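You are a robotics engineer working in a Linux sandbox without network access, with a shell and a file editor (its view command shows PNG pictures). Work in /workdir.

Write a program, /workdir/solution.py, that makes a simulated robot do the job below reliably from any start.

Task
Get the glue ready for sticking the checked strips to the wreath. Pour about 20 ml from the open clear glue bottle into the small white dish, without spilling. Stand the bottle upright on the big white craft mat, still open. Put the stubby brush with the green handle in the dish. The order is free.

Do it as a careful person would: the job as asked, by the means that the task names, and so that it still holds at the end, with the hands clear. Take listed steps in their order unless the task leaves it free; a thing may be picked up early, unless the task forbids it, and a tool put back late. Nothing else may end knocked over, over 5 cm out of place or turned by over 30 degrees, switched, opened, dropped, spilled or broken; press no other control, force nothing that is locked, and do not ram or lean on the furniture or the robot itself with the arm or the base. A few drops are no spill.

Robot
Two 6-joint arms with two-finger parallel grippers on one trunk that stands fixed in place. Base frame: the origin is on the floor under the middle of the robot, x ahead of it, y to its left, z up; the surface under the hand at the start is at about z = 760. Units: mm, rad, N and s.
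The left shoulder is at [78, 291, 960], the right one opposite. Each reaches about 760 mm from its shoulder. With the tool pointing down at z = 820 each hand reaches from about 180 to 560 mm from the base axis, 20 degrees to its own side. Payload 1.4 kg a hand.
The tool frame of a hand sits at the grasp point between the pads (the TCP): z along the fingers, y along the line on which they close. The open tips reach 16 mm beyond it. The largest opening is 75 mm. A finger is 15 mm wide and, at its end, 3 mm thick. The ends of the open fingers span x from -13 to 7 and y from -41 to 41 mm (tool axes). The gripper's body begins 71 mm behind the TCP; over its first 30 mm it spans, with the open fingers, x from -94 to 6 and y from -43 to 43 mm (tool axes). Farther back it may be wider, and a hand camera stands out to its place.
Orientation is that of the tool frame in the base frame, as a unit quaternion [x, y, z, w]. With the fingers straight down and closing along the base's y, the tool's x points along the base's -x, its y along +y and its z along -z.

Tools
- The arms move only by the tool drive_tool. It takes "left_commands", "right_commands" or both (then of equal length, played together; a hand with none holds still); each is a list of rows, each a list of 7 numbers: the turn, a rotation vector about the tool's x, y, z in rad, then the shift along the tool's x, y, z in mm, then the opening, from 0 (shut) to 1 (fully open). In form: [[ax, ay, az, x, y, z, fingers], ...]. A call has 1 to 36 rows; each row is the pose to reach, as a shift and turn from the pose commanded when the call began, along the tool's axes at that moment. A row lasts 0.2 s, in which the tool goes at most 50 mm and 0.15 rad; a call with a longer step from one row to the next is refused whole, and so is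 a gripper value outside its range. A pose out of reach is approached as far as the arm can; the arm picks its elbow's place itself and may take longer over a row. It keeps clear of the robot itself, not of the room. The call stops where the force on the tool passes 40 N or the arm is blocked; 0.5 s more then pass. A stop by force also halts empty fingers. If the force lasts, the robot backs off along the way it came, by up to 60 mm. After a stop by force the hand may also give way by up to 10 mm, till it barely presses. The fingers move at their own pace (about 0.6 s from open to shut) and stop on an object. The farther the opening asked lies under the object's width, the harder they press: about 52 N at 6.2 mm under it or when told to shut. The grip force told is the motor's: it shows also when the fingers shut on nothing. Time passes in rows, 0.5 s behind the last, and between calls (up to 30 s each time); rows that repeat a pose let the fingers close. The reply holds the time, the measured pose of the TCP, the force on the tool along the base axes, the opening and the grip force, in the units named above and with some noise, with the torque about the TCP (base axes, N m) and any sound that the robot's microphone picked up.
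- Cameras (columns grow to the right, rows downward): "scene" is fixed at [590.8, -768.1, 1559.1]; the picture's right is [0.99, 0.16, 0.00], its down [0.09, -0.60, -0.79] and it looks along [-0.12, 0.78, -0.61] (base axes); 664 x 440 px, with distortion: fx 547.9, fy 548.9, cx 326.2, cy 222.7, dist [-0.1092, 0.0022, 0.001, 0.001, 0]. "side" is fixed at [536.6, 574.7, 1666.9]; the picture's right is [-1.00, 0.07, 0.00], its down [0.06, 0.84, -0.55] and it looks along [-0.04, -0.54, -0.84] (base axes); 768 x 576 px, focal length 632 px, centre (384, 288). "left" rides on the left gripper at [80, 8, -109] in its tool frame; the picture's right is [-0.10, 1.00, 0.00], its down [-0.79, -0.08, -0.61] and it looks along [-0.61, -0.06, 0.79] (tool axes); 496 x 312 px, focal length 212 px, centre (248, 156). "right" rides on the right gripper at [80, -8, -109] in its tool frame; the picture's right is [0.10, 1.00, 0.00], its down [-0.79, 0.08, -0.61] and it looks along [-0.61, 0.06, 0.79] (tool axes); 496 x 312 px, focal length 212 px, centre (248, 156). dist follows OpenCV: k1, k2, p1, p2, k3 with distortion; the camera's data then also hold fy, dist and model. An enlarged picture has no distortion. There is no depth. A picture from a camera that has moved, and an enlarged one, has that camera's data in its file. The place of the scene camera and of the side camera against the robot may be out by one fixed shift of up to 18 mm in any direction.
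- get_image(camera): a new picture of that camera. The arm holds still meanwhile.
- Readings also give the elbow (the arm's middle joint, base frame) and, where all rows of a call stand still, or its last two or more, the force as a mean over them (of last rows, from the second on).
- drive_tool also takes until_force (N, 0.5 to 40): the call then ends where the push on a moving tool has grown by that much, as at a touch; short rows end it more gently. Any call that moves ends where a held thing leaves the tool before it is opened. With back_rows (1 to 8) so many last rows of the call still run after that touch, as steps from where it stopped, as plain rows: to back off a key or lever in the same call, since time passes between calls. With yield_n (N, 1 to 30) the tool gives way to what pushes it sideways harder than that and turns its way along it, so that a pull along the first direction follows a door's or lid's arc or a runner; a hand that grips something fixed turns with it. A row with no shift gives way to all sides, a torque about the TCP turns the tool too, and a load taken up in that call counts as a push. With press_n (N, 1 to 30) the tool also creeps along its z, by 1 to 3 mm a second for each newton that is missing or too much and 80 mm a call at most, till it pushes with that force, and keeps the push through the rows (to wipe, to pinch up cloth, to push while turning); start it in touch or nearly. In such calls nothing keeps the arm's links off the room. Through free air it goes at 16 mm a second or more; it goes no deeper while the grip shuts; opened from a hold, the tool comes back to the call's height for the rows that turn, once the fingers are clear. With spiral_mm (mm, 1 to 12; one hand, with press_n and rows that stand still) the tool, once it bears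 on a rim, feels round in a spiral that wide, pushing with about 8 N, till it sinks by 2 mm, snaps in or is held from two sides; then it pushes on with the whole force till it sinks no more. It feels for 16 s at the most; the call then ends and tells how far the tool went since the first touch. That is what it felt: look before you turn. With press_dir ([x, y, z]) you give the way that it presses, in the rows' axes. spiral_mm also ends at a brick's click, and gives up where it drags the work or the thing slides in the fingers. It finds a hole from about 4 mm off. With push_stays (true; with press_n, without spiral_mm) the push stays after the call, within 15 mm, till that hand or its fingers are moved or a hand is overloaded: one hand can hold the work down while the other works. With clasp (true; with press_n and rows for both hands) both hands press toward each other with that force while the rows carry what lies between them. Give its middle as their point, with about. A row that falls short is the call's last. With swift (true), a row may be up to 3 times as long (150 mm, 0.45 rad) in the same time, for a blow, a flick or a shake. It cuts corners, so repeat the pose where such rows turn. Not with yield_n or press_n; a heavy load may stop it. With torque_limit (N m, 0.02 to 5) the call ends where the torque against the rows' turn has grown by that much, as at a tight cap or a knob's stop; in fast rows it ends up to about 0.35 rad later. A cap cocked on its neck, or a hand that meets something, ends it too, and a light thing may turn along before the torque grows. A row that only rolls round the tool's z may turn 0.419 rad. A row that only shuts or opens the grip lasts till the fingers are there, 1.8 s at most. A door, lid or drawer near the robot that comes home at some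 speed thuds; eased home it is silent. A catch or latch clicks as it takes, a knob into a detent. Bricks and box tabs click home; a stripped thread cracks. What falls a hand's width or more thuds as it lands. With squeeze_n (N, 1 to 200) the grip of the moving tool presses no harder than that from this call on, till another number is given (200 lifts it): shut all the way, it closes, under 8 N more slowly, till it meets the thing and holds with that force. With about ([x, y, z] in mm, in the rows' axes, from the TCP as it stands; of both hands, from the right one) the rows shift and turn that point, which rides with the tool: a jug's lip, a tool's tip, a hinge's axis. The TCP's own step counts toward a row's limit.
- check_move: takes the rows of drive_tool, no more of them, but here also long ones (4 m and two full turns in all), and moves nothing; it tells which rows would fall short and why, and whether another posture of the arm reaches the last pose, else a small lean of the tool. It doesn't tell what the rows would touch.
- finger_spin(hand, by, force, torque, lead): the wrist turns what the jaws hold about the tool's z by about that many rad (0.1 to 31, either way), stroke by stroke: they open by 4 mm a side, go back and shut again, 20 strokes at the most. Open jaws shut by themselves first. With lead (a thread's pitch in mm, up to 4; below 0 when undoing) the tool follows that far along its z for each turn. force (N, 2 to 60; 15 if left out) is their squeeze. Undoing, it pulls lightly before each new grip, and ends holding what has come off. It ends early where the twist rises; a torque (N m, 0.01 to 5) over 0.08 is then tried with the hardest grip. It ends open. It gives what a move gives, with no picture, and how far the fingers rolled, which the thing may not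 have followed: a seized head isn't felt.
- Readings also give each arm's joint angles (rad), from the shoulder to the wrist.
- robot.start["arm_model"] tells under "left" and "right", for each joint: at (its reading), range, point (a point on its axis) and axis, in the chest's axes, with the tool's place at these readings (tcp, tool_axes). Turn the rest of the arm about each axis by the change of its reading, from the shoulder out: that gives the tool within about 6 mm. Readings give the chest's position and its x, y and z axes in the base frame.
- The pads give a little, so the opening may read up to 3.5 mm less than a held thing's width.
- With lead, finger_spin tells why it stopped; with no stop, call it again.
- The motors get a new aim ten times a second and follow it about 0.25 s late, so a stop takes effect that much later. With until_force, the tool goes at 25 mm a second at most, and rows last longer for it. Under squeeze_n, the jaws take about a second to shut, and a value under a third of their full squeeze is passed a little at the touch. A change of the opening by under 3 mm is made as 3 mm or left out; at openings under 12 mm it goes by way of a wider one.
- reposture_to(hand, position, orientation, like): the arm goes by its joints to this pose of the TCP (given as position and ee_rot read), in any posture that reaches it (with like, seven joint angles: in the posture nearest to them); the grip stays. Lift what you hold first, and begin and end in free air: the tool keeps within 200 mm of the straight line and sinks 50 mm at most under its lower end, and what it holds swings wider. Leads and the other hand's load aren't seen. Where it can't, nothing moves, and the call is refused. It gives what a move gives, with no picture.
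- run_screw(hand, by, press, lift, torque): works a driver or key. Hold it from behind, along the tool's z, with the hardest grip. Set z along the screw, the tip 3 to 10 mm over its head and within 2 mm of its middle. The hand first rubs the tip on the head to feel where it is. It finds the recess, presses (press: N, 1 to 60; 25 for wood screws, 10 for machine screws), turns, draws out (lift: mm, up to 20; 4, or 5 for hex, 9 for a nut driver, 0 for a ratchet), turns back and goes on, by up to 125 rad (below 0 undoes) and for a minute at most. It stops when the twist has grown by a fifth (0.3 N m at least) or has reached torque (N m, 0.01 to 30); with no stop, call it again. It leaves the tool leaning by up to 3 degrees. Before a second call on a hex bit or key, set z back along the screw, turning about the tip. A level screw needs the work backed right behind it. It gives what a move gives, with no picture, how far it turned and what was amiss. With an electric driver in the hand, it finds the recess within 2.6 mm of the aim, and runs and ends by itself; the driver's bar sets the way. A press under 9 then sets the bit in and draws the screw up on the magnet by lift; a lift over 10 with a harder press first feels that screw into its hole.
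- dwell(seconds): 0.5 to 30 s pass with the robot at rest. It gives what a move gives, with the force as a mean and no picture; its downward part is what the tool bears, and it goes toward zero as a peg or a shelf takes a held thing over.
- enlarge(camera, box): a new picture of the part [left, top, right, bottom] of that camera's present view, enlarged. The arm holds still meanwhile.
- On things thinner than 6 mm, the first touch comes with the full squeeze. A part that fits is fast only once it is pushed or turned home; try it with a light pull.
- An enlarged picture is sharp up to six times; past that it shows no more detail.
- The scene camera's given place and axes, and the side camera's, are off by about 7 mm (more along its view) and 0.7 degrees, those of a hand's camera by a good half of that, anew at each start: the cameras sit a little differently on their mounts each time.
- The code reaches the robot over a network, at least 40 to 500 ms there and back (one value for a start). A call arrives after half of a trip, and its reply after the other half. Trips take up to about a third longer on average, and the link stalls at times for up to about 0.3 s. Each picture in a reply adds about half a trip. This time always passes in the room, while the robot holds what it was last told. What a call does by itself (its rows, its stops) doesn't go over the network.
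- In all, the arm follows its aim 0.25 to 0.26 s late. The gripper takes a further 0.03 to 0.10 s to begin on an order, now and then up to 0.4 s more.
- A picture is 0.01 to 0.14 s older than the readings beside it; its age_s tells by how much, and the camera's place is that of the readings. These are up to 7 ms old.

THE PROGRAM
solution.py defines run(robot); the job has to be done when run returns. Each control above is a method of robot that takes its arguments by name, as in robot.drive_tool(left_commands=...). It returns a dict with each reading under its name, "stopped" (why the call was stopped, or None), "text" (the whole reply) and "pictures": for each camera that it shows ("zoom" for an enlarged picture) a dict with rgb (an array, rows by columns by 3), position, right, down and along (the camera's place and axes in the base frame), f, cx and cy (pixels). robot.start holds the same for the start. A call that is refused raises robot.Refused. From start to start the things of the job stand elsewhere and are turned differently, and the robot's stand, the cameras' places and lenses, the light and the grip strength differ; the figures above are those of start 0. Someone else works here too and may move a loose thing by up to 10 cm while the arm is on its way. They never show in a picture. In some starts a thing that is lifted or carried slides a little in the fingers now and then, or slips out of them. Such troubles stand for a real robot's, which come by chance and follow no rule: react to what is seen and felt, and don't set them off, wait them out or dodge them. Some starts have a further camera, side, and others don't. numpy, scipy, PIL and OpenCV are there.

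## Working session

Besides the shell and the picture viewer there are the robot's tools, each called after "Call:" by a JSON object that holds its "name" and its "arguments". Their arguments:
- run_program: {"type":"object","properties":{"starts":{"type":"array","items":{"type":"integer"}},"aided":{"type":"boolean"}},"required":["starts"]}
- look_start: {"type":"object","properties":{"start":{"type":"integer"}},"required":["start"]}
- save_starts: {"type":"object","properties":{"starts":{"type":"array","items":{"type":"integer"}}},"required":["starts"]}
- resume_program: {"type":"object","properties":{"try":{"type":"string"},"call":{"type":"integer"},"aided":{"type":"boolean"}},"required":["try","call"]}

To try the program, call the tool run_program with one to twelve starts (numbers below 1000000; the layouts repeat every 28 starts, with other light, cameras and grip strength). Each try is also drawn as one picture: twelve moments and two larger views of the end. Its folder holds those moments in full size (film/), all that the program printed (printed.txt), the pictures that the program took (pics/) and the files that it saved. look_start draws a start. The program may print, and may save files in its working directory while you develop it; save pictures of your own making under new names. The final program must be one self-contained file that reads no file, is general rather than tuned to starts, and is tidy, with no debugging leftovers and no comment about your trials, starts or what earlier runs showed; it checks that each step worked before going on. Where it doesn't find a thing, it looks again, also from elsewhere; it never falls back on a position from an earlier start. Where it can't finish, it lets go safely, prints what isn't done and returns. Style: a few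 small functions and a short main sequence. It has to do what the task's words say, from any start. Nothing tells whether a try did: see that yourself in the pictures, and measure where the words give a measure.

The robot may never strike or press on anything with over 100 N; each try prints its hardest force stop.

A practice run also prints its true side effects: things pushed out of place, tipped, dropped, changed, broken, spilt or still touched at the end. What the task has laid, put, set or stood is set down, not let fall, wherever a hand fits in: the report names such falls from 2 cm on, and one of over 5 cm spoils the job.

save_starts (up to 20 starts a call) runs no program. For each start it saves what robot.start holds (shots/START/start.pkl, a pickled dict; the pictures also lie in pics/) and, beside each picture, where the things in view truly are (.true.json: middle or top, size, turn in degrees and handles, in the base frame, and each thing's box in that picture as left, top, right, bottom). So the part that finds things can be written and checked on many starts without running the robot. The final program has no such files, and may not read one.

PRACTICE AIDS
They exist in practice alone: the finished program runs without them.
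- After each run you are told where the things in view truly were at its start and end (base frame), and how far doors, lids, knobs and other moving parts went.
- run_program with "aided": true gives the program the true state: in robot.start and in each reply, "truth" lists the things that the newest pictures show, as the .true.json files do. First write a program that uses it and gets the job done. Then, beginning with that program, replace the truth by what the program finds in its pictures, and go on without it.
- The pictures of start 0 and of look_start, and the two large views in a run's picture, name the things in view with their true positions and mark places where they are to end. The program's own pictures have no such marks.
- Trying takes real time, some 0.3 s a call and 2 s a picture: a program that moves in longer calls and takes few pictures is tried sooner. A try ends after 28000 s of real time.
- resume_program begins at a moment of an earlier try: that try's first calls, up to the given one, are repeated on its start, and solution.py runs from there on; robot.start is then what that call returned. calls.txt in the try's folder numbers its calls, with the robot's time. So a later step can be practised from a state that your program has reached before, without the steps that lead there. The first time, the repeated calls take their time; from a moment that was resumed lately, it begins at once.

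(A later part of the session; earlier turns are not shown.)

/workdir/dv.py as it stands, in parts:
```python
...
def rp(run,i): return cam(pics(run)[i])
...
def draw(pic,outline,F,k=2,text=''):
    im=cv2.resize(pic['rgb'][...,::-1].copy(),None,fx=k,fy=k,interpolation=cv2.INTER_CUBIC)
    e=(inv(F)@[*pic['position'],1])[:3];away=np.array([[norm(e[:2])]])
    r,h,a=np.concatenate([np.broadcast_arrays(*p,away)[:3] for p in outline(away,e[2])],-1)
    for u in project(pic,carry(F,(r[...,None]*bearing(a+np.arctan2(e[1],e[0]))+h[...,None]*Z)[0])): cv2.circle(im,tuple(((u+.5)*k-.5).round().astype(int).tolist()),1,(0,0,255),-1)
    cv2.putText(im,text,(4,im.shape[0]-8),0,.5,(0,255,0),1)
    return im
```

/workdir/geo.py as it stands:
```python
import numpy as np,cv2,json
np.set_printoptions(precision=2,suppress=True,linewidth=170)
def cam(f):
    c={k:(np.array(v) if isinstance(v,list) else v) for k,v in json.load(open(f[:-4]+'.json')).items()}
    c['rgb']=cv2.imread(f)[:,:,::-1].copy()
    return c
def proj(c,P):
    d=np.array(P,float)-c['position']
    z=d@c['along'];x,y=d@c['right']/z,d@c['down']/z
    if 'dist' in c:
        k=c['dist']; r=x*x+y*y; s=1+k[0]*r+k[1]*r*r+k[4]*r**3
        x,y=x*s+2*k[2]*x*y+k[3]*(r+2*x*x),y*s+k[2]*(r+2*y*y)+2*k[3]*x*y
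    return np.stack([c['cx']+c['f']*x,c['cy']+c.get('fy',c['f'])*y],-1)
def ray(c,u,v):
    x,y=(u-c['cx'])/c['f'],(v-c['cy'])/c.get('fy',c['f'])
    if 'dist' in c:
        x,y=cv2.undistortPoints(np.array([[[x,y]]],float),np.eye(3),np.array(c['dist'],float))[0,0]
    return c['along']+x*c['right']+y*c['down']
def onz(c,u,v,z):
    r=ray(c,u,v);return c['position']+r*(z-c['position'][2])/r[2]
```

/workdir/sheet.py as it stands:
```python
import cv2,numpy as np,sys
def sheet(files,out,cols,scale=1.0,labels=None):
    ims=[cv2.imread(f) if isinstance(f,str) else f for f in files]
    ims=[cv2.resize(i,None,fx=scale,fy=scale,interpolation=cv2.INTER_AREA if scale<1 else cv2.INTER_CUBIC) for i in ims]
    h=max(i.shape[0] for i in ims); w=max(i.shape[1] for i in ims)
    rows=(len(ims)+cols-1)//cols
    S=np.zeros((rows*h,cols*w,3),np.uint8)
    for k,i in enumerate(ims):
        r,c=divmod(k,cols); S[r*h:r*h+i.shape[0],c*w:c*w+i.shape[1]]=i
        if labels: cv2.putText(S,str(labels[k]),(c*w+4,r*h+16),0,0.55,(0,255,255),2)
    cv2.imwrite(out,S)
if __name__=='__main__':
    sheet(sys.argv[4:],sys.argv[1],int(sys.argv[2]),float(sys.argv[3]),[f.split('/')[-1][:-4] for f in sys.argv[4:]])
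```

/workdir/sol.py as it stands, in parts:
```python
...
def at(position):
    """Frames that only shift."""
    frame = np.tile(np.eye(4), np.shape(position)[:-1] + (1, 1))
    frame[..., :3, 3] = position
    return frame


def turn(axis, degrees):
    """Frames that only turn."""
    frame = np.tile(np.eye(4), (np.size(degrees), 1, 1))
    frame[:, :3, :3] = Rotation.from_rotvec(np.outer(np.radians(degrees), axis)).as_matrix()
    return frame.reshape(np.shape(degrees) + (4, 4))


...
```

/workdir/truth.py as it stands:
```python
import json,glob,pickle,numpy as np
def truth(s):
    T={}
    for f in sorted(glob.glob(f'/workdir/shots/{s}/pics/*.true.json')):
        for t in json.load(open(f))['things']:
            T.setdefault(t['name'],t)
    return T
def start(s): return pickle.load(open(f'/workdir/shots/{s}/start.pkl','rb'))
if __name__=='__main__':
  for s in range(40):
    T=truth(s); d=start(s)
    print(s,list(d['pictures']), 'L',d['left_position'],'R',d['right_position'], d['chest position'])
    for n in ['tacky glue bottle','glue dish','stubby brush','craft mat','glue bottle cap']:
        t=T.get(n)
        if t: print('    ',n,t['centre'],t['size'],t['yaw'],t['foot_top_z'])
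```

```bash
cd /workdir && head -135 runs/011_start3/printed.txt | sed -E 's/ dish\[[^]]*\]\/[-0-9]*\/0 brush.*$//' | cut -c1-200
```

```text
    1 enlarge side bottle[730. -48. 818.]/-96/0
    2 enlarge scene bottle[730. -48. 818.]/-96/0
    3 t5 l 20r [-11.6 510.6 976.8] F [0.1 2.  1.2] w 75.1 err [ 0.3  0.2 -0.4] 0.3deg
    4 t10 r 22r [ -12.3 -511.6  974.7] F [-0.5 -4.1  1.9] w 75.1 err [-0.4 -1.2 -2.5] 0.1deg
    5 get_image scene bottle[730. -48. 818.]/-96/0
   > locate bottle 0.90 [736.9 -45.8 760. ] lean[0. 0.] yaw0 rel[286.9 -45.8   0. ]
   > locate dish 1.01 [450.6  -6.4 760. ] lean[0. 0.] yaw0 rel[ 0.6 -6.4  0. ]
   > find_mat 1.02 [784. 268. 760.] lean[0. 0.] yaw-46
   > plan_bottle right pitch 20 camup False [[264. 148. 760.]]
    6 t22 r 15r [ 441.2 -548.4  966.2] F [-4.5  1.9 -1.6] w 75.1 err [-3.3  1.1 -1. ] 0.5deg
    7 t25 r 15r [620.3 -78.1 958.3] F [-0.7  0.3  0.2] w 75.1 err [ 1.4 -0.7  5.8] 0.2deg
    8 get_image right bottle[730. -48. 818.]/-96/0
   > locate bottle 0.65 [715.2 -54.  751.1] lean[-2.2 -1.9] yaw-0 rel[-21.7  -8.1  -8.9]
   > offset [-24.3 -10.4  -8.9]
   > hover bottle right 2  ease [146.7  33.9  11.7  64.3]
    9 t29 r  8r [656.6 -68.6 857.7] F [-3.2 -0.8  2.5] w 75.1 err [3.  3.4 6.4] 0.8deg
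   10 get_image right bottle[730. -48. 818.]/-96/0
   > locate bottle 0.52 [745.4 -44.4 737.2] lean[-4.6 -3. ] yaw-0 rel[ 32.8  11.8 -13.8]
pour_glue: the bottle is not where it was seen
   11 t31 r  6r [600.  -86.9 939.3] F [ 5.   2.5 -0.4] w 75.1 err [  2.4  -2.5 -10.6] 0.4deg
   12 t35 r 15r [ 434.4 -562.   942.8] F [ 3.7 -2.9  0.1] w 75.1 err [ 0.9 -2.8 -0.7] 0.4deg
   13 t38 r 15r [ -18.1 -508.6  979.6] F [-0.4 -4.2  2. ] w 75.1 err [-6.2  1.8  2.4] 0.4deg
   14 get_image scene bottle[730. -48. 818.]/-96/0
   > locate bottle 0.90 [736.9 -45.8 760. ] lean[0. 0.] yaw0 rel[286.9 -45.8   0. ]
   > locate dish 0.98 [451.6  -6.2 760. ] lean[0. 0.] yaw0 rel[ 1.6 -6.2  0. ]
   > find_mat 1.02 [784. 268. 760.] lean[0. 0.] yaw-46
   15 get_image side bottle[730. -48. 818.]/-96/0
   > locate bottle 0.95 [729.  -37.1 760. ] lean[0. 0.] yaw0 rel[279.  -37.1   0. ]
   > locate dish 1.27 [436.7   3.2 760. ] lean[0. 0.] yaw0 rel[-13.3   3.2   0. ]
   > find_mat 1.56 [764. 284. 760.] lean[0. 0.] yaw-46
   > plan_bottle right pitch 26 camup False [[348. 148. 760.]]
   16 t54 r 15r [ 437.4 -548.7  982.5] F [-3.4  2.2 -2.7] w 75.1 err [-2.9  3.9 -0.2] 0.7deg
   17 t58 r 15r [625.3 -87.5 966.7] F [-12.3  -4.6  -3.3] w 75.1 err [ 4.2 -5.7  3.7] 0.6deg
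   18 get_image right bottle[730. -48. 818.]/-96/0
   > locate bottle 0.69 [723.4 -49.5 748.8] lean[ 0.2 -1.8] yaw0 rel[ -5.6 -12.4 -11.2]
   > offset [ -5.4 -14.5 -11.2]
   > hover bottle right 3  ease [94.2 52.9 24.4 29. ]
   19 t61 r  9r [671.2 -69.2 859.6] F [ 4.3  1.9 -0.3] w 75.1 err [1.6 4.7 6.3] 0.6deg
   20 get_image right bottle[730. -48. 818.]/-96/0
   > locate bottle 0.66 [741.4 -50.6 736.2] lean[-4.8  2.5] yaw0 rel[ 17.8   1.  -12.6]
   > offset [  6.9 -10.6 -24.1]
   21 t63 r  2r [676.7 -69.7 832.5] F [-7.1 -1.6  1.3] w 75.1 err [-5.2  0.4 -7.9] 0.6deg
   22 t65 r  7r [739.4 -48.5 816.1] F [-15.   -4.6   2.2] w 75.1 err [ 3.5 -0.8  4.2] 0.6deg
   23 t66 r  1r [735.6 -49.3 801.3] F [ 5.8  3.3 -1.7] w 75.1 err [ -0.3  -1.6 -10.6] 0.3deg
   24 t67 r  2r [734.5 -48.6 805.6] F [ 0.3  0.1 -2.2] w 75.1 err [-1.4 -0.9 -6.3] 0.9deg
   25 t68 r  1r [738.1 -47.4 818.5] F [ 2.4  1.4 -0.9] w 75.1 err [2.2 0.3 6.6] 0.3deg
   26 t70 r  1r [737.7 -47.1 820. ] F [-8.7 -3.1  0.5] w 43.7 squeeze_n=25 err [-0.4  0.3  1.5] 0.4deg
   27 t73 r  9r [731.8 -49.4 861.6] F [-5.  -2.  -3.2] w 43.7 err [ -5.9  -2.3 -23.4] 3.1deg
   28 t77 r 19r [355.1 145.2 905. ] F [ 2.8  4.9 -1.4] w 43.7 err [ 7.1 -2.8  9. ] 3.0deg
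   29 t79 r  5r [346.  148.8 881. ] F [ 0.4 -1.   0.7] w 43.7 err [-2.   0.8 13. ] 1.5deg
   30 t84 r 18r [348.5 152.  819.7] F [-0.2  0.4  1.5] w 43.7 until_force=7 stopped in row 18 (right hand): the force on the tool changed by as much as was asked; the commanded pose now  err [2.5 3.2 
   31 t85 r  3r [348.1 152.8 819.4] F [0.6 0.5 3.5] w 43.7 until_force=7 err [2.1 4.  8.4] 0.7deg
pour_glue: nothing was felt under the hand
   32 t86 r  4r [340.6 141.8 860. ] F [ 1.8  1.1 -5. ] w 43.7 err [ -7.5 -11.  -29.4] 3.0deg
   33 t92 r 21r [465.8 -17.9 895.3] F [-9.6 -4.9 -4.6] w 43.2 err [ 6.6 10.  18.7] 1.5deg
   34 get_image right bottle[466. -29. 906.]/15/36
   > locate dish 0.76 [445.1   6.6 779.7] lean[ 4.2 -6.6] yaw0 rel[ 1.6 14.1 43.8]
   > offset [10.5  0.1 19.4]
   35 t96 r 10r [449.4 -25.5 911.2] F [ 8.1  4.  -0.3] w 43.2 err [-4.4 -4.  -8.9] 1.6deg
   36 get_image right bottle[444. -38. 918.]/-24/36
   > locate dish 0.71 [444.1   4.4 769.9] lean[-0.3  0.1] yaw0 rel[-3.1  1.1 -9.5]
   > offset [7.3 1.3 9.9]
   > hover dish right 146  ease [49.1 26.  18.  19.4]
   > tip [105.  20.   0.] 40.0 x1
   37 t97 r  1r [447.8 -21.5 912.2] F [-4.2 -2.9 -3. ] w 42.9 err [-2.8 -1.1  1.6] 1.5deg
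   38 t99 r  9r [454.3 -20.2 862. ] F [ 1.4  0.3 -2. ] w 42.7 err [3.  2.9 6.6] 1.2deg
   39 get_image right bottle[448. -28. 873.]/-10/60
   > locate dish 0.46 [464.4   0.3 785.3] lean[ 1.  -4.2] yaw0 rel[20.5 -4.1 15.4]
pour_glue: the dish is not where it was seen
   40 t102 r  7r [455.3 -20.5 923.3] F [ 6.1  4.1 -0.4] w 42.7 err [ 1.  -0.3 -8.7] 1.5deg
   41 t103 r  1r [449.  -21.7 910.6] F [ 8.7  5.8 -0.7] w 42.7 err [-1.6 -1.3  0. ] 1.8deg
   42 get_image right bottle[443. -33. 918.]/-21/36
   > locate dish 0.74 [444.8   4.2 767.8] lean[ 1.2 -0.4] yaw0 rel[ 0.8 -0.2 -2.1]
   > offset [8.7 0.9 7.8]
   > hover dish right 146  ease [49.1 26.  18.  19.4]
   > tip [105.  20.   0.] 40.0 x1
   43 t104 r  1r [449.5 -22.3 909.9] F [-4.1 -1.2 -2.6] w 42.7 err [-2.5 -1.5  1.4] 1.8deg
   44 t107 r  9r [455.5 -21.6 860.2] F [-5.  -5.  -1.8] w 42.7 err [2.8 1.9 7. ] 1.1deg
   45 get_image right bottle[449. -29. 871.]/-10/60
   > locate dish 0.47 [464.9  -2.2 784.5] lean[ 2.1 -1.1] yaw0 rel[19.5 -6.2 16.7]
pour_glue: the dish is not where it was seen
   46 t109 r  7r [456.7 -20.4 922.5] F [ 5.   3.3 -1.6] w 42.7 err [ 1.2  1.2 -7.7] 1.3deg
   47 t110 r  1r [450.3 -22.7 907.4] F [ 7.7  5.5 -0.2] w 42.7 err [-1.7 -1.9 -1.1] 1.8deg
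   48 get_image right bottle[444. -34. 914.]/-21/36
   > locate dish 0.72 [445.1   3.4 767.7] lean[-0.4  0.2] yaw0 rel[-0.3 -0.6 -0.1]
   > offset [8.2 0.3 7.7]
   > hover dish right 146  ease [49.1 26.  18.  19.4]
   > tip [105.  20.   0.] 40.0 x1
   49 t112 r  1r [450.1 -22.6 906.3] F [-1.5 -0.6 -3. ] w 42.7 err [-1.5 -1.3 -2.1] 1.8deg
   50 t114 r  9r [454.1 -21.1 865. ] F [ 1.5  1.9 -1.5] w 42.4 err [ 1.8  3.  11.9] 1.3deg
   51 get_image right bottle[448. -30. 876.]/-10/57
   > locate dish 0.50 [465.1  -3.  786.5] lean[-1.9 -0. ] yaw-0 rel[20.2 -6.5 18.8]
pour_glue: the dish is not where it was seen
Not done: pour glue
   52 t117 r  7r [455.5 -18.9 927.9] F [ 7.1  6.4 -0.4] w 42.4 err [ 1.4  2.2 -7.1] 1.1deg
   53 t122 r 22r [640.5 124.1 888.6] F [ 0.7  0.9 -2.4] w 41.9 err [ -2.4  -8.5 -10.7] 2.8deg
   54 t123 r  5r [641.  124.4 888.7] F [ 0.3  0.6 -1.3] w 41.9 right hand out of reach, approached as far as the arm can: row 1 (row 1: the arm is stretched; short by 8.0 mm err [-23.2 -23.9  13. ] 2.
stand_bottle: the right arm was held up
   55 t124 r  4r [638.2 122.8 891.9] F [ 1.4  0.8 -3.1] w 41.9 right hand out of reach, approached as far as the arm can: row 2 (row 2: the arm is stretched; short by 19.0 m err [ -2.8  -1.6 -66.8] 0.
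   56 t130 r 23r [641.  139.1 927.4] F [-6.2 -4.1  0.5] w 41.9 err [-1.9  6.5 28.1] 2.7deg
   57 t131 r  8r [641.5 137.4 916.3] F [-1.3 -1.5 -0.8] w 41.9 right hand out of reach, approached as far as the arm can: row 2 (row 2: the arm is stretched; short by 8.0 mm err [-22.7 -10.9  40.6] 1.
stand_bottle: the right arm was held up
   58 t135 r 15r [639.9 130.6 883.1] F [-7.9 -6.3 -0.1] w 41.9 err [ -3.   -2.  -16.2] 1.8deg
   59 t136 r  4r [641.7 131.7 891. ] F [-1.2 -0.3 -0.9] w 41.9 right hand out of reach, approached as far as the arm can: row 1 (row 1: the arm is stretched; short by 9.0 mm err [-22.5 -16.6  15.3] 0.
   60 t138 r 18r [638.9 130.1 870.4] F [-3.9 -2.1 -1.4] w 41.9 until_force=7 stopped in row 4 (right hand): the force on the tool changed by as much as was asked; the commanded pose now l err [-2.8 -1
   61 t139 r 13r [633.7 127.1 847.3] F [ 5.4  4.7 -2.2] w 41.9 until_force=7 stopped in row 3 (right hand): the force on the tool changed by as much as was asked; the commanded pose now l err [-8.  -4
   62 t140 r  7r [628.5 123.9 836.1] F [-8.2 -6.  -0.3] w 41.9 until_force=7 stopped in row 3 (right hand): the force on the tool changed by as much as was asked; the commanded pose now l err [-13.2  
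   63 t141 r  6r [625.5 121.8 823.4] F [ 9.1  6.7 -0.2] w 41.9 until_force=7 stopped in row 2 (right hand): the force on the tool changed by as much as was asked; the commanded pose now l err [-16.2  
   64 t142 r  5r [625.2 120.7 823.1] F [4.6 3.6 0.3] w 41.9 until_force=7 right hand out of reach, approached as far as the arm can: row 2 (row 2: the arm is stretched; short by 6.0 mm stopped in row 
   65 t144 r  1r [625.7 121.4 823. ] F [5.3 3.4 0.3] w 74.8 err [ 0.5  0.7 -0.1] 0.3deg
   66 t146 r  9r [578.8  85.6 845. ] F [ 5.8  5.4 -2.4] w 74.8 err [-0.6 -0.2 -6.5] 0.6deg
   67 t148 r  8r [531.6  49.6 946.1] F [-1.1 -0.6 -3.7] w 74.8 err [-1.4 -0.7 -3.9] 0.7deg
   68 get_image right bottle[605. 107. 819.]/-73/3
   > locate bottle 0.67 [621.1 117.7 772.2] lean[-3.7  0.2] yaw0 rel[-4.6 -3.7 25.2]
   > offset [-0.6 -3.1 32.7]
   69 t153 r 16r [ 466.9 -488.4  973.6] F [ 1.1  0.4 -2.1] w 74.8 err [5.7 0.5 4.5] 0.6deg
   70 t156 r 16r [ -14.2 -514.6  978.2] F [-0.8 -4.4  2.4] w 74.8 err [-2.3 -4.2  1. ] 0.6deg
   71 get_image scene bottle[605. 107. 819.]/-73/3
   > locate bottle 0.81 [611.5 106.4 760. ] lean[0. 0.] yaw0 rel[161.5 106.4   0. ]
   > locate dish 1.01 [450.9  -6.3 760. ] lean[0. 0.] yaw0 rel[ 0.9 -6.3  0. ]
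   > find_mat 1.01 [784. 268. 760.] lean[0. 0.] yaw-46
stand_bottle: the bottle is not on the mat
   72 get_image scene bottle[605. 107. 819.]/-73/3
   > locate bottle 0.82 [611.5 106.3 760. ] lean[0. 0.] yaw0 rel[161.5 106.3   0. ]
   > locate dish 1.01 [450.7  -6.4 760. ] lean[0. 0.] yaw0 rel[ 0.7 -6.4  0. ]
   > find_mat 0.99 [784. 268. 760.] lean[0. 0.] yaw-46
   73 get_image side bottle[605. 107. 819.]/-73/3
   > locate bottle 0.80 [603.2 116.4 760. ] lean[0. 0.] yaw0 rel[153.2 116.4   0. ]
   > locate dish 1.26 [436.6   3.4 760. ] lean[0. 0.] yaw0 rel[-13.4   3.4   0. ]
   > find_mat 1.58 [764. 284. 760.] lean[0. 0.] yaw-46
   74 t171 l 11r [ 254.3  544.4 1055.7] F [-3.  -3.  -4.5] w 75.1 err [-1.1 -1.8  1.3] 0.4deg
   75 get_image left bottle[605. 107. 819.]/-73/3
   > locate bottle 0.39 [281.5 499.1 760. ] lean[0. 0.] yaw0 rel[-168.5  499.1    0. ]
   > locate dish 0.57 [259.7 532.2 760. ] lean[0. 0.] yaw0 rel[-190.3  532.2    0. ]
   > find_mat 0.11 [836. 156. 760.] lean[0. 0.] yaw16
```

```bash
cd /workdir && cat dv.py ed.py; cat u3.py; ls runs/011_start3/pics | head -80 | tr '\n' ' '
```

```text
from sol import *
from geo import cam
from truth import truth,start
from sheet import sheet
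import glob,time,sys
np.set_printoptions(precision=2,suppress=True,linewidth=170)
def pics(run):
    d=glob.glob(f'/workdir/runs/{run}*')[0]
    calls=[int(l.split()[0]) for l in open(d+'/calls.txt') if 'get_image' in l or 'enlarge' in l]
    return dict(zip(calls,sorted(f for f in glob.glob(d+'/pics/*.png') if '/000_' not in f)))
def rp(run,i): return cam(pics(run)[i])
def sp(s,c='scene'): return cam(f'/workdir/shots/{s}/pics/000_{c}.png')
def rgbtop(c,h=2): return np.nan_to_num(sample(c['rgb'][...,::-1].astype(np.float32),project(c,GROUND+h*Z))).astype(np.uint8)
def px(p): return tuple(((np.array(p[:2])-GROUND[0,0,:2])/2)[::-1].astype(int).tolist())
def tilt(F): return np.degrees(F[:2,2])
def draw(pic,outline,F,k=2,text=''):
    im=cv2.resize(pic['rgb'][...,::-1].copy(),None,fx=k,fy=k,interpolation=cv2.INTER_CUBIC)
    e=(inv(F)@[*pic['position'],1])[:3];away=np.array([[norm(e[:2])]])
    r,h,a=np.concatenate([np.broadcast_arrays(*p,away)[:3] for p in outline(away,e[2])],-1)
    for u in project(pic,carry(F,(r[...,None]*bearing(a+np.arctan2(e[1],e[0]))+h[...,None]*Z)[0])): cv2.circle(im,tuple(((u+.5)*k-.5).round().astype(int).tolist()),1,(0,0,255),-1)
    cv2.putText(im,text,(4,im.shape[0]-8),0,.5,(0,255,0),1)
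    return im
def sub(f,a,b):
    f='/workdir/src/'+f;s=open(f).read();assert s.count(a)==1,(s.count(a),a);open(f,'w').write(s.replace(a,b))
def redo(f,start,end,new):
    f='/workdir/src/'+f;s=open(f).read();i=s.index(start);j=s.index(end,i+1) if end else len(s);open(f,'w').write(s[:i]+new+s[j:])
from dv import *
import sol
class Fake:
    def __init__(s,k): s.start=start(k)
def bench_for(s,camn='scene'):
    b=Bench(Fake(s));T=truth(s);c=sp(s,camn)
    d,_=locate(c,dish_outline,at([*T['glue dish']['centre'][:2],TABLE]),(40,40,0));c['position']=c['position']+np.r_[T['glue dish']['centre'][:2],TABLE]-origin(d)
    b.things={'bottle':at([*T['tacky glue bottle']['centre'][:2],TABLE]),'dish':at([*T['glue dish']['centre'][:2],TABLE]),'mat':at([*T['craft mat']['centre'][:2],TABLE])@turn(Z,T['craft mat']['yaw'])}
    for k in('scene','side'):
        f,sc=find_brush(sp(s,k))
        if sc>.6: b.things['brush']=at(np.r_[T['stubby brush']['centre'][:2],TABLE]-origin(f))@f@at(-17.8*X)
    b.obstacles={'clutter':(distance_from(find_clutter(c)),CLUTTER_HEIGHT)};b.chart_caps(c)
    return b
def pitch(h): return round(np.degrees(np.arcsin(-h[2,2])))
if __name__=='__main__':
  for s in map(int,sys.argv[1:]):
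    b=bench_for(s,'side' if s in(18,27) else 'scene');t=time.time();out=f'{s:2d} B{origin(b.things["bottle"])[:2]} D{origin(b.things["dish"])[:2]}'
    for k in range(3):
        arm,hold,spot=plan_bottle(b,True)
        e=standing_ease(b,arm,hold,b.place('bottle')[None])[0]
        out+=f' | {arm.side[0]} p{pitch(hold)}{"R" if hold[2,0]>0 else "N"} take {e.max():.0f}@{HEADINGS[e.argmax()]:.0f}'
        if spot is None: break
        out+=f' to {origin(spot)[0,:2]} {standing_ease(b,arm,hold,spot).max():.0f}';b.things['bottle']=spot[0]
    e=b.ease(arm,b.place('dish')@pouring_ways(hold),loaded_hand('bottle',hold)).min(1);k=(liking(e)-POUR_COSTS).argmax()
    out+=f' pour {e[k]:.0f} {POURS[k]}'
    spots,room=free_spots(b,True);ease=standing_ease(b,arm,hold,spots)
    merit = np.minimum(liking(ease), liking(room)[:, None]) + (liking(ease) + liking(room)[:, None]) / 4
    i,h=np.unravel_index(merit.argmax(), merit.shape)
    out+=f' put {origin(spots[i])[:2]}@{HEADINGS[h]:.0f} {ease[i,h]:.0f} room {room[i]/.7+38:.0f} n{len(spots)}'
    print(out,f'{time.time()-t:.1f}s',flush=True)
000_left.json 000_left.png 000_right.json 000_right.png 000_scene.json 000_scene.png 000_side.json 000_side.png 001_zoom.json 001_zoom.png 002_zoom.json 002_zoom.png 007_scene.json 007_scene.png 011_right.json 011_right.png 014_right.json 014_right.png 019_scene.json 019_scene.png 020_side.json 020_side.png 024_right.json 024_right.png 027_right.json 027_right.png 046_right.json 046_right.png 048_right.json 048_right.png 052_right.json 052_right.png 055_right.json 055_right.png 059_right.json 059_right.png 062_right.json 062_right.png 066_right.json 066_right.png 087_right.json 087_right.png 091_scene.json 091_scene.png 092_scene.json 092_scene.png 093_side.json 093_side.png 096_left.json 096_left.png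 098_left.json 098_left.png 101_left.json 101_left.png 105_right.json 105_right.png 107_right.json 107_right.png 110_right.json 110_right.png 112_scene.json 112_scene.png 113_side.json 113_side.png 115_left.json 115_left.png 118_left.json 118_left.png 120_left.json 120_left.png 124_right.json 124_right.png 126_right.json 126_right.png 129_right.json 129_right.png 134_left.json 134_left.png 136_left.json 136_left.png 
```

```bash
cd /workdir && cat > lg.sh <<'EOF'
#!/bin/bash
# lg.sh RUN_START [from-pattern] [n]
f=$(ls -d runs/$1*)/printed.txt
awk -v p="${2:-.}" '$0~p{f=1} f' $f | sed -E 's/ lean\[0\. 0\.\]//; s/ yaw-?0 / /; s/stopped in row ([0-9]+) \((left|right) hand\): the force on the tool changed.* err/STOP\1 err/; s/ +/ /g; s/\[ /[/g; s/ \]/]/g; s/get_image //' | cut -c1-170 | head -${3:-200}
EOF
chmod +x lg.sh; ./lg.sh 011_start9 find_brush 62 | sed -E 's/bottle\[[^]]*\]\/[-0-9]*\/0 //'; sed -n 160,170p runs/011_start3/calls.txt
```

```text
 > find_brush 0.98 [335.7 65.3 760.] yaw-70
 > locate dish 1.30 [218.2 157.4 760.] rel[-231.8 157.4 0.]
 > locate bottle 0.70 [250. 542.2 760.] rel[-200. 542.2 0.]
 49 t140 l 16r [311.2 471.4 962.1] F [-4.1 -2.6 -2.5] w 51.0 err [-4.2 2.8 -0.4] 1.3deg
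 50 t144 l 15r [334.4 78.8 903.6] F [-2.7 3.1 -1.] w 51.0 err [2. 4.3 -8.1] 1.9deg
 51 left dish[211. 163. 775.]/33/0 brush[338. 49. 767.]/-70/0
 > find_brush 0.94 [335.5 70.1 760.] yaw-71
 > offset [-0.2 4.7 0.]
 > hover brush left 72 [0 0 70 0] ease [114. 62.5 18.8]
 52 t146 l 6r [336.6 77. 825.2] F [-0.1 -0.5 1.9] w 51.0 err [4.3 -2.3 3.5] 1.6deg
 53 left dish[211. 163. 775.]/33/0 brush[338. 49. 767.]/-70/0
 > find_brush 0.93 [338.4 66.4 760.] yaw-71
 > offset [2.7 1.1 0.]
 54 t148 l 2r [335.6 76.1 808.1] F [0.9 -0.9 2.5] w 51.0 err [0.5 0.4 1.4] 1.6deg
 55 t151 l 17r [335.9 77. 775.] F [0.2 -0.6 -1.9] w 51.0 until_force=7 STOP12 err [0.3 0.9 31.9] 1.4deg
 56 t152 l 8r [335.5 76.8 774.9] F [1.5 -0.8 -0.2] w 51.0 until_force=7 STOP3 err [-0.1 0.7 31.8] 1.4deg
 57 t153 l 1r [335.4 77. 775.] F [3. -1.5 -1.8] w 51.0 err [-0.1 0.2 -2.9] 1.4deg
 58 left dish[211. 163. 775.]/33/0 brush[338. 49. 767.]/-70/0
 > find_brush 0.78 [338.6 64.9 760.2] yaw-71
 > offset [2.9 -0.4 0.2]
 59 t155 l 1r [334.9 76.5 774.8] F [-0.3 1.1 -0.1] w 51.0 err [-0.6 2.3 -0.2] 1.5deg
 60 t156 l 1r [332.9 75.5 775.1] F [-0.7 1.2 -2.7] w 51.0 err [-2.6 1.3 0.1] 1.6deg
 61 t156 l 1r [337.4 72.5 777.9] F [-2.7 1.4 1.4] w 51.0 err [1.9 -1.7 2.9] 1.4deg
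 62 t157 l 1r [337.6 72.1 777.4] F [-0.6 1. 0.7] w 51.0 err [2.1 -2.1 2.4] 1.5deg
 63 t159 l 1r [336.7 72.8 775.7] F [0.9 0. 1.6] w 28.5 squeeze_n=25 err [-0.9 0.7 -1.7] 1.4deg
 64 t162 l 9r [332.7 75.1 832.1] F [-0.4 1. -1.8] w 28.5 err [-4. 2.3 -8.6] 1.8deg
 65 t167 l 20r [200.1 150.2 894.5] F [-1. -0.9 0.4] w 28.5 err [3.8 -6.8 9.9] 1.1deg
 66 left dish[211. 163. 775.]/33/0 brush[211. 142. 868.]/-2/33
 > locate dish 0.67 [211.2 176.5 766.3] lean[8. -1.8] rel[-10. 19.5 6.1]
 > offset [-3. 18.2 6.]
 > hover dish left 0 ease [29.5 7.9]
 67 t169 l 4r [188.7 176. 855.8] F [1.6 -3.1 -0.3] w 28.5 err [-1.6 0.4 0.4] 1.1deg
 68 left dish[211. 163. 775.]/33/0 brush[199. 169. 829.]/-1/33
 > locate dish 0.58 [239.5 176.3 725.1] lean[-0.6 -0.3] rel[24.3 0.7 -40.9]
put_brush: the dish is not where it was seen
 69 t171 l 4r [186. 177.7 919.9] F [0.3 2.1 -4.2] w 28.5 err [-2.7 1.7 -5.9] 1.4deg
 70 t172 l 3r [193.8 174.2 897.3] F [0.6 -1.5 2.4] w 28.2 err [3.5 -1.4 6.9] 1.0deg
 71 left dish[211. 163. 775.]/33/0 brush[204. 166. 871.]/-2/33
 > locate dish 0.72 [210.4 175.1 767.6] lean[6.6 0.1] rel[-4.8 -0.5 1.6]
 > offset [-4.5 17.7 7.4]
 > hover dish left 0 ease [29.9 7.5]
 72 t174 l 3r [188.7 175.6 857.3] F [-0.8 0.5 2.] w 28.2 err [-0.1 0.5 0.5] 1.0deg
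 73 left dish[211. 163. 775.]/33/0 brush[200. 169. 831.]/-1/33
 > locate dish 0.57 [240.9 175.4 726.] lean[-3.8 -2.5] rel[27.2 0.3 -41.4]
put_brush: the dish is not where it was seen
 74 t176 l 4r [186.1 176.8 920.6] F [0.4 1.5 -2.5] w 28.2 err [-2.6 1.2 -6.7] 1.5deg
 75 t178 l 3r [190.9 175.4 897.5] F [0.5 -0.4 0.1] w 28.2 err [2.1 0.3 5.7] 1.2deg
 76 left dish[211. 163. 775.]/33/0 brush[201. 168. 871.]/-1/33
 > locate dish 0.59 [242.9 174.3 765.4] lean[-3.9 0.6] rel[29.2 -0.9 -2.]
 > offset [22.7 17.2 5.3]
 > hover dish left 0 ease [48. 8.9]
 77 t180 l 4r [216.4 173.6 855.5] F [0.1 -0.5 1.] w 28.2 err [0.3 -1. 0.7] 1.1deg
 78 left dish[211. 163. 775.]/33/0 brush[227. 167. 829.]/-1/33
 > locate dish 0.75 [218.5 166.2 734.1] lean[0.4 0.8] rel[-22.4 -8.4 -31.2]
put_brush: the dish is not where it was seen
 79 t182 l 4r [215. 174.6 919.7] F [1.4 -1.2 -2.6] w 28.2 err [-1.4 1. -5.8] 1.6deg
 80 t186 l 13r [227.2 192.6 895.1] F [-1.9 2.3 0.8] w 28.2 err [1.4 -1.7 5.3] 1.4deg
 81 left dish[211. 163. 775.]/33/0 brush[230. 175. 866.]/-51/33
 > locate dish 0.91 [213.6 173.1 766.] lean[2.5 0.4] rel[-27.3 -1.4 0.6]
 > offset [-3.4 16. 5.9]
 82 t190 l 14r [190.5 175.3 890.3] F [-0.5 -1.2 3.] w 28.2 err [0.5 1.9 -0.] 1.8deg
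 83 left dish[211. 163. 775.]/33/0 brush[201. 168. 863.]/-1/33
160 416.1 s drive_tool
161 421.8 s drive_tool
162 422.0 s get_image
163 425.4 s get_image
164 435.4 s drive_tool
165 435.6 s get_image
166 437.7 s drive_tool
167 443.4 s drive_tool
168 444.6 s drive_tool
169 444.8 s get_image
170 447.8 s get_image
```

```bash
cd /workdir && ./lg.sh 011_start4 find_brush 125 | sed -E 's/bottle\[[^]]*\]\/[-0-9]*\/0 //' | grep -v "locate bottle"
```

```text
 > find_brush 0.90 [208.6 -151.9 760.] yaw-91
 > locate dish 1.22 [432.9 -10.3 760.] rel[-17.1 -10.3 0.]
 51 t157 r 16r [271. -407.3 958.8] F [-6.2 1.2 -2.3] w 49.8 err [-1.6 2.5 -1.7] 0.8deg
 52 t161 r 15r [212.5 -147.1 918.9] F [2.2 2. 1.3] w 49.8 err [2.1 -0.6 5.9] 1.5deg
 53 right dish[425. 6. 775.]/156/0 brush[203. -148. 767.]/-94/0
 > find_brush 0.98 [202.4 -141.7 760.] yaw-94
 > offset [-6.2 10.2 0.]
 > hover brush right 13 [-20 -7 70 180] ease [28.3 -3.6 -3.5]
 54 t164 r 7r [204.1 -135.7 824.9] F [-0.2 -1.4 1.2] w 49.8 err [-0.4 0.6 1.9] 1.1deg
 55 right dish[425. 6. 775.]/156/0 brush[272. -155. 767.]/-76/0
 > find_brush 0.98 [272.9 -143.4 760.] yaw-76
put_brush: the brush is not where it was seen
 56 t167 r 7r [218.5 -120.5 948.8] F [0.2 -0.1 -2.5] w 49.8 err [-1.5 -2. -6.7] 1.0deg
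 57 t171 r 16r [283. -437. 957.9] F [4.6 -1.5 1.3] w 49.8 err [0.9 1.2 -2.6] 1.3deg
 58 t175 r 15r [-11.2 -512.8 980.1] F [1.3 -2.4 -0.2] w 49.8 err [0.7 -2.4 2.9] 1.4deg
 59 scene dish[425. 6. 775.]/156/0 brush[272. -155. 767.]/-76/0
 > find_brush 0.89 [274.2 -158.8 760.] yaw-73
 > locate dish 1.22 [432.5 -10.4 760.] rel[-17.5 -10.4 0.]
 60 t184 r 19r [239.7 -442.2 956.7] F [-1.3 0.2 1.] w 49.8 err [-1.3 2. 0.4] 0.8deg
 61 t188 r 18r [272.1 -156.1 917.9] F [-0.8 -2.8 0.9] w 49.8 err [-1.1 -0.5 4.8] 1.2deg
 62 right dish[425. 6. 775.]/156/0 brush[272. -155. 767.]/-76/0
 > find_brush 0.99 [267.9 -149.3 760.] yaw-76
 > offset [-6.3 9.5 0.]
 > hover brush right 75 [0 0 85 180] ease [67.8 32.7 16.]
 63 t192 r 7r [268.1 -143.2 824.6] F [0.1 -0.8 0.8] w 49.8 err [1. 2.8 1.5] 1.2deg
 64 right dish[425. 6. 775.]/156/0 brush[272. -155. 767.]/-76/0
 > find_brush 0.97 [268.8 -143. 760.] yaw-76
 > offset [-5.3 15.8 0.]
 65 t194 r 2r [268. -140. 807.8] F [1.2 -0.1 2.3] w 49.8 err [0. -0.3 -0.3] 1.1deg
 66 t196 r 17r [266.2 -140.2 777.8] F [2. 0.6 -0.2] w 49.8 until_force=7 STOP11 err [-1.8 -0.2 35.] 1.0deg
 67 t198 r 9r [265.4 -141.9 778.3] F [0. 0.3 0.9] w 49.8 until_force=7 STOP3 err [-2.6 -1.9 35.5] 1.1deg
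 68 t199 r 1r [265.2 -141.8 778.4] F [0.4 0. -2.1] w 49.8 err [-0.2 0.1 -2.9] 1.1deg
 69 right dish[425. 6. 775.]/156/0 brush[272. -155. 767.]/-76/0
 > find_brush 0.97 [269.7 -140.5 762.2] yaw-76
 > offset [-4.4 18.3 2.2]
 70 t201 r 1r [271.1 -135.2 781.6] F [1.6 0. -0.4] w 49.8 err [2.2 2. 3.2] 1.2deg
 71 t202 r 1r [269.8 -136. 779.8] F [0.6 -0.9 0.5] w 49.8 err [0.9 1.2 1.4] 1.2deg
 72 t203 r 1r [268. -138.2 778.2] F [-0.7 -1.6 2.5] w 49.8 err [-0.9 -1. -0.2] 1.1deg
 73 t205 r 1r [267.2 -138.4 777.3] F [0.2 -0.8 1.9] w 28.4 squeeze_n=25 err [-0.8 -0.2 -0.9] 1.2deg
 74 t208 r 9r [265.1 -141.7 836.8] F [-0.2 -0.7 -2.7] w 28.2 err [-2.1 -3.3 -5.5] 1.1deg
 75 t211 r 11r [428.8 27.3 891.] F [-8.6 -5.7 -1.] w 28.2 err [-1.7 0.8 6.8] 0.8deg
 76 right dish[425. 6. 775.]/156/0 brush[425. 18. 873.]/-94/33
 > locate dish 0.83 [424.2 -4.1 759.9] lean[-1.3 1.8] rel[-3.8 -12.1 -2.3]
 > offset [-8.9 7.1 -0.1]
 > hover dish right 35 ease [79.3 9.6]
 77 t214 r 4r [429. 19.1 851.8] F [-0.1 0.7 1.] w 28.2 err [3. 3.7 4.9] 0.8deg
 78 right dish[425. 6. 775.]/156/0 brush[425. 9. 834.]/-94/34
 > locate dish 0.85 [424.3 -3.2 759.5] lean[4.2 0.7] rel[0.7 0. -0.3]
 > offset [-6.2 7.5 -0.6]
 79 t216 r 5r [429.5 16.4 822.9] F [3.2 3. 1.5] w 28.2 err [0.7 0.6 -0.5] 0.6deg
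 80 t218 r 3r [429.5 17.4 815.6] F [0.6 0.6 1.8] w 28.2 err [0.7 1.6 2.2] 1.2deg
 81 t219 r 1r [429.1 17.3 813.6] F [0.1 1.1 1.7] w 28.2 err [0.3 1.5 0.2] 1.5deg
 82 t220 r 1r [429.1 16.8 812.8] F [0.5 0.4 2.2] w 50.3 err [0. -0.5 -0.8] 1.4deg
 83 t222 r 6r [424.5 11.2 825.5] F [-1.6 -1.6 -2.1] w 50.3 err [-4.6 -5.6 -17.3] 1.5deg
 84 t225 r 8r [426.9 10.8 935.7] F [-0.2 1.2 -2.2] w 50.3 err [2.4 -0.4 0.2] 1.5deg
 85 right dish[425. 4. 775.]/157/0 brush[426. 13. 785.]/-97/29
 > locate dish 0.49 [434. 21. 738.5] lean[-0.1 0.1] rel[7.6 23.8 -20.9]
put_brush: the dish is not where it was seen
 86 t230 r 17r [351.3 -505.6 976.3] F [4.1 -2.5 1.] w 50.3 err [7. -1.2 0.7] 1.2deg
 87 t234 r 16r [-15. -515.1 982.] F [-1. -3.5 1.3] w 50.3 err [-3.1 -4.7 4.8] 1.0deg
 88 scene dish[425. 4. 775.]/157/0 brush[426. 13. 785.]/-97/29
 > find_brush 0.14 [420.9 -6.6 760.] yaw-74
 > locate dish 0.74 [434.3 -12.5 760.] rel[-15.7 -12.5 0.]
 89 side dish[425. 4. 775.]/157/0 brush[426. 13. 785.]/-97/29
 > find_brush 0.75 [436.7 52.2 760.] yaw-93
 > locate dish 0.81 [437.2 2.5 760.] rel[-12.8 2.5 0.]
 90 t246 l 18r [332. 497.5 963.6] F [-5.2 -3.2 -2.1] w 50.0 err [-1.7 -2.5 -0.8] 0.5deg
 91 t250 l 17r [438.5 62.2 913.4] F [-8.6 4.8 -2.6] w 50.0 err [1.2 0.2 1.7] 0.5deg
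 92 left dish[425. 4. 775.]/157/0 brush[426. 13. 785.]/-97/29
 > find_brush 0.27 [425.1 -12.2 760.] yaw-96
put_brush: the brush is not where it was seen
 93 t253 l 7r [440.5 76.6 1013.3] F [-5.9 2.6 -4.1] w 50.0 left hand out of reach, approached as far as the arm can: row 6 (row 6: joint 4 at its end (1 is at the should 
 94 t258 l 18r [326.9 560.2 1019.9] F [3.7 5.3 2.1] w 50.0 err [0.8 1.5 0.2] 1.3deg
 95 t262 l 17r [-12.7 514.5 984.4] F [-1. 3. 1.7] w 50.0 err [-0.8 4.1 7.2] 1.1deg
 96 scene dish[425. 4. 775.]/157/0 brush[426. 13. 785.]/-97/29
 > find_brush 0.14 [420.9 -6.5 760.] yaw-74
 > locate dish 0.75 [434.3 -12.5 760.] rel[-15.7 -12.5 0.]
 97 side dish[425. 4. 775.]/157/0 brush[426. 13. 785.]/-97/29
 > find_brush 0.78 [436.6 52.1 760.] yaw-93
 > locate dish 0.81 [437.1 2.5 760.] rel[-12.9 2.5 0.]
 98 t272 l 11r [255.3 542.5 1050.5] F [-2.7 -3.5 -4.3] w 50.0 err [-0.1 -3.7 -3.9] 0.6deg
 99 left dish[425. 4. 775.]/157/0 brush[426. 13. 785.]/-97/29
 > find_brush 0.00 None
 > locate dish 0.47 [498.3 340. 760.] rel[48.3 340. 0.]
 100 t278 l 8r [367. 361.7 1053.1] F [-0.4 1. 0.] w 50.0 err [-1.1 -0.7 -1.3] 0.5deg
 101 left dish[425. 4. 775.]/157/0 brush[426. 13. 785.]/-97/29
 > find_brush 0.15 [475.7 -8.6 760.] yaw-116
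 > locate dish 0.93 [459.3 -6.8 760.] rel[9.3 -6.8 0.]
 102 t283 l 8r [335.2 150.8 1054.3] F [-4.7 2.3 -4.3] w 50.0 err [-0.6 1.5 -0.1] 0.8deg
 103 left dish[425. 4. 775.]/157/0 brush[426. 13. 785.]/-97/29
 > find_brush 0.48 [458.9 -8.6 760.] yaw-113
 > locate dish 0.93 [440.1 -17. 760.] rel[-9.9 -17. 0.]
 104 t292 l 24r [-9.7 513.6 982.2] F [0.3 -1.1 -1.3] w 50.0 err [2.2 3.2 5.] 0.9deg
 105 t296 r 11r [254.4 -543.6 1051.4] F [-2. 2.9 -3.3] w 50.3 err [-1. 2.6 -3.] 0.6deg
 106 right dish[425. 4. 775.]/157/0 brush[426. 13. 785.]/-97/29
 > find_brush 0.00 None
 > locate dish 0.48 [828.6 -338.6 760.] rel[378.6 -338.6 0.]
 107 t302 r 8r [368.3 -361.8 1055.3] F [0.1 -1. -1.3] w 50.3 err [0.2 0.6 0.9] 0.9deg
 108 right dish[425. 4. 775.]/157/0 brush[426. 13. 785.]/-97/29
 > find_brush 0.00 None
 > locate dish 0.68 [407.1 0. 760.] rel[-42.9 0. 0.]
 109 t307 r 8r [336. -150.6 1058.9] F [-5.1 -3.5 -4.9] w 50.3 err [0.2 -1.3 4.5] 0.9deg
 110 right dish[425. 4. 775.]/157/0 brush[426. 13. 785.]/-97/29
 > find_brush 0.85 [427.7 27.3 760.] yaw-107
 > locate dish 0.89 [411.7 -12. 760.] rel[-38.3 -12. 0.]
 111 t316 r 24r [-10.7 -511.6 975.4] F [1.5 -0.9 -0.2] w 50.3 err [1.2 -1.2 -1.8] 1.0deg
 112 t321 l 13r [391.7 424.2 960.] F [-6.2 -2. -3.2] w 50.0 err [-3.4 -2.8 -5.5] 0.8deg
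 113 t324 l 12r [429.3 31.3 914.4] F [-8.1 3.5 -0.9] w 50.0 err [0.6 0.7 1.3] 0.4deg
 114 left dish[425. 4. 775.]/157/0 brush[426. 13. 785.]/-97/29
 > find_brush 0.88 [436.2 25.8 760.] yaw-98
 > offset [8.5 -1.5 0.]
 > hover brush left 75 [0 0 85 180] ease [18.5 16.5 4.6]
 115 t327 l 7r [436.5 26.7 823.3] F [5.5 -2.4 -0.7] w 50.0 err [-0.2 -2.4 0.2] 0.5deg
```

```bash
cd /workdir && cat sheet.py && cat > w1.py <<'EOF'
from dv import *
ims=[]
for run,calls in (('011_start9',(66,68,81)),('011_start4',(76,78,85)),('011_start3',(153,165,39))):
    for c in calls:
        p=rp(run,c);im=p['rgb'][...,::-1].copy();cv2.putText(im,f'{run} {c}',(4,16),0,.5,(0,0,255),1);ims.append(im)
cv2.imwrite('v/w1.png',np.vstack([np.hstack(ims[i:i+3]) for i in (0,3,6)]))
EOF
python3 w1.py
```

```text
import cv2,numpy as np,sys
def sheet(files,out,cols,scale=1.0,labels=None):
    ims=[cv2.imread(f) if isinstance(f,str) else f for f in files]
    ims=[cv2.resize(i,None,fx=scale,fy=scale,interpolation=cv2.INTER_AREA if scale<1 else cv2.INTER_CUBIC) for i in ims]
    h=max(i.shape[0] for i in ims); w=max(i.shape[1] for i in ims)
    rows=(len(ims)+cols-1)//cols
    S=np.zeros((rows*h,cols*w,3),np.uint8)
    for k,i in enumerate(ims):
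        r,c=divmod(k,cols); S[r*h:r*h+i.shape[0],c*w:c*w+i.shape[1]]=i
        if labels: cv2.putText(S,str(labels[k]),(c*w+4,r*h+16),0,0.55,(0,255,255),2)
    cv2.imwrite(out,S)
if __name__=='__main__':
    sheet(sys.argv[4:],sys.argv[1],int(sys.argv[2]),float(sys.argv[3]),[f.split('/')[-1][:-4] for f in sys.argv[4:]])
```

View /workdir/v/w1.png

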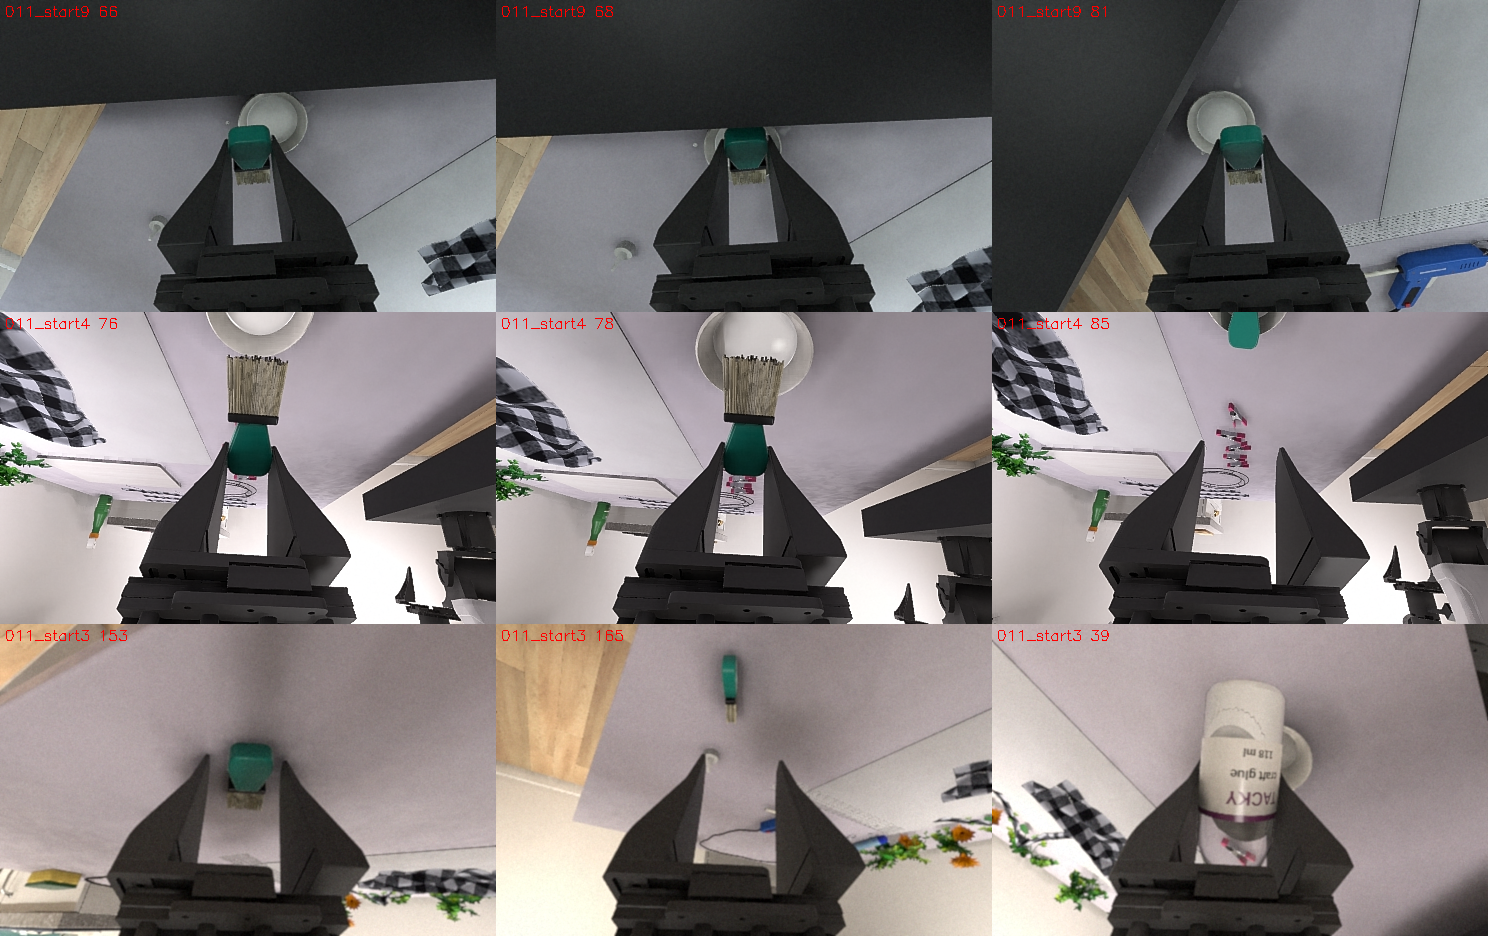

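```bash
cd /workdir && cat > w2.py <<'EOF'
from dv import *
ims=[]
def F(p,lean):
    f=at(p)@turn(Y,lean[0])@turn(X,-lean[1]);return f
for c,p,l in ((8,[715.2,-54,751.1],[-2.2,-1.9]),(10,[745.4,-44.4,737.2],[-4.6,-3]),(18,[723.4,-49.5,748.8],[.2,-1.8]),(20,[741.4,-50.6,736.2],[-4.8,2.5])):
    pic=rp('011_start3',c);im=draw(pic,bottle_outline,F(p,l),2,str(c));ims.append(im[:,200:800])
cv2.imwrite('v/w2.png',np.vstack([np.hstack(ims[:2]),np.hstack(ims[2:])]))
EOF
python3 w2.py
```

```text
(no output)
```

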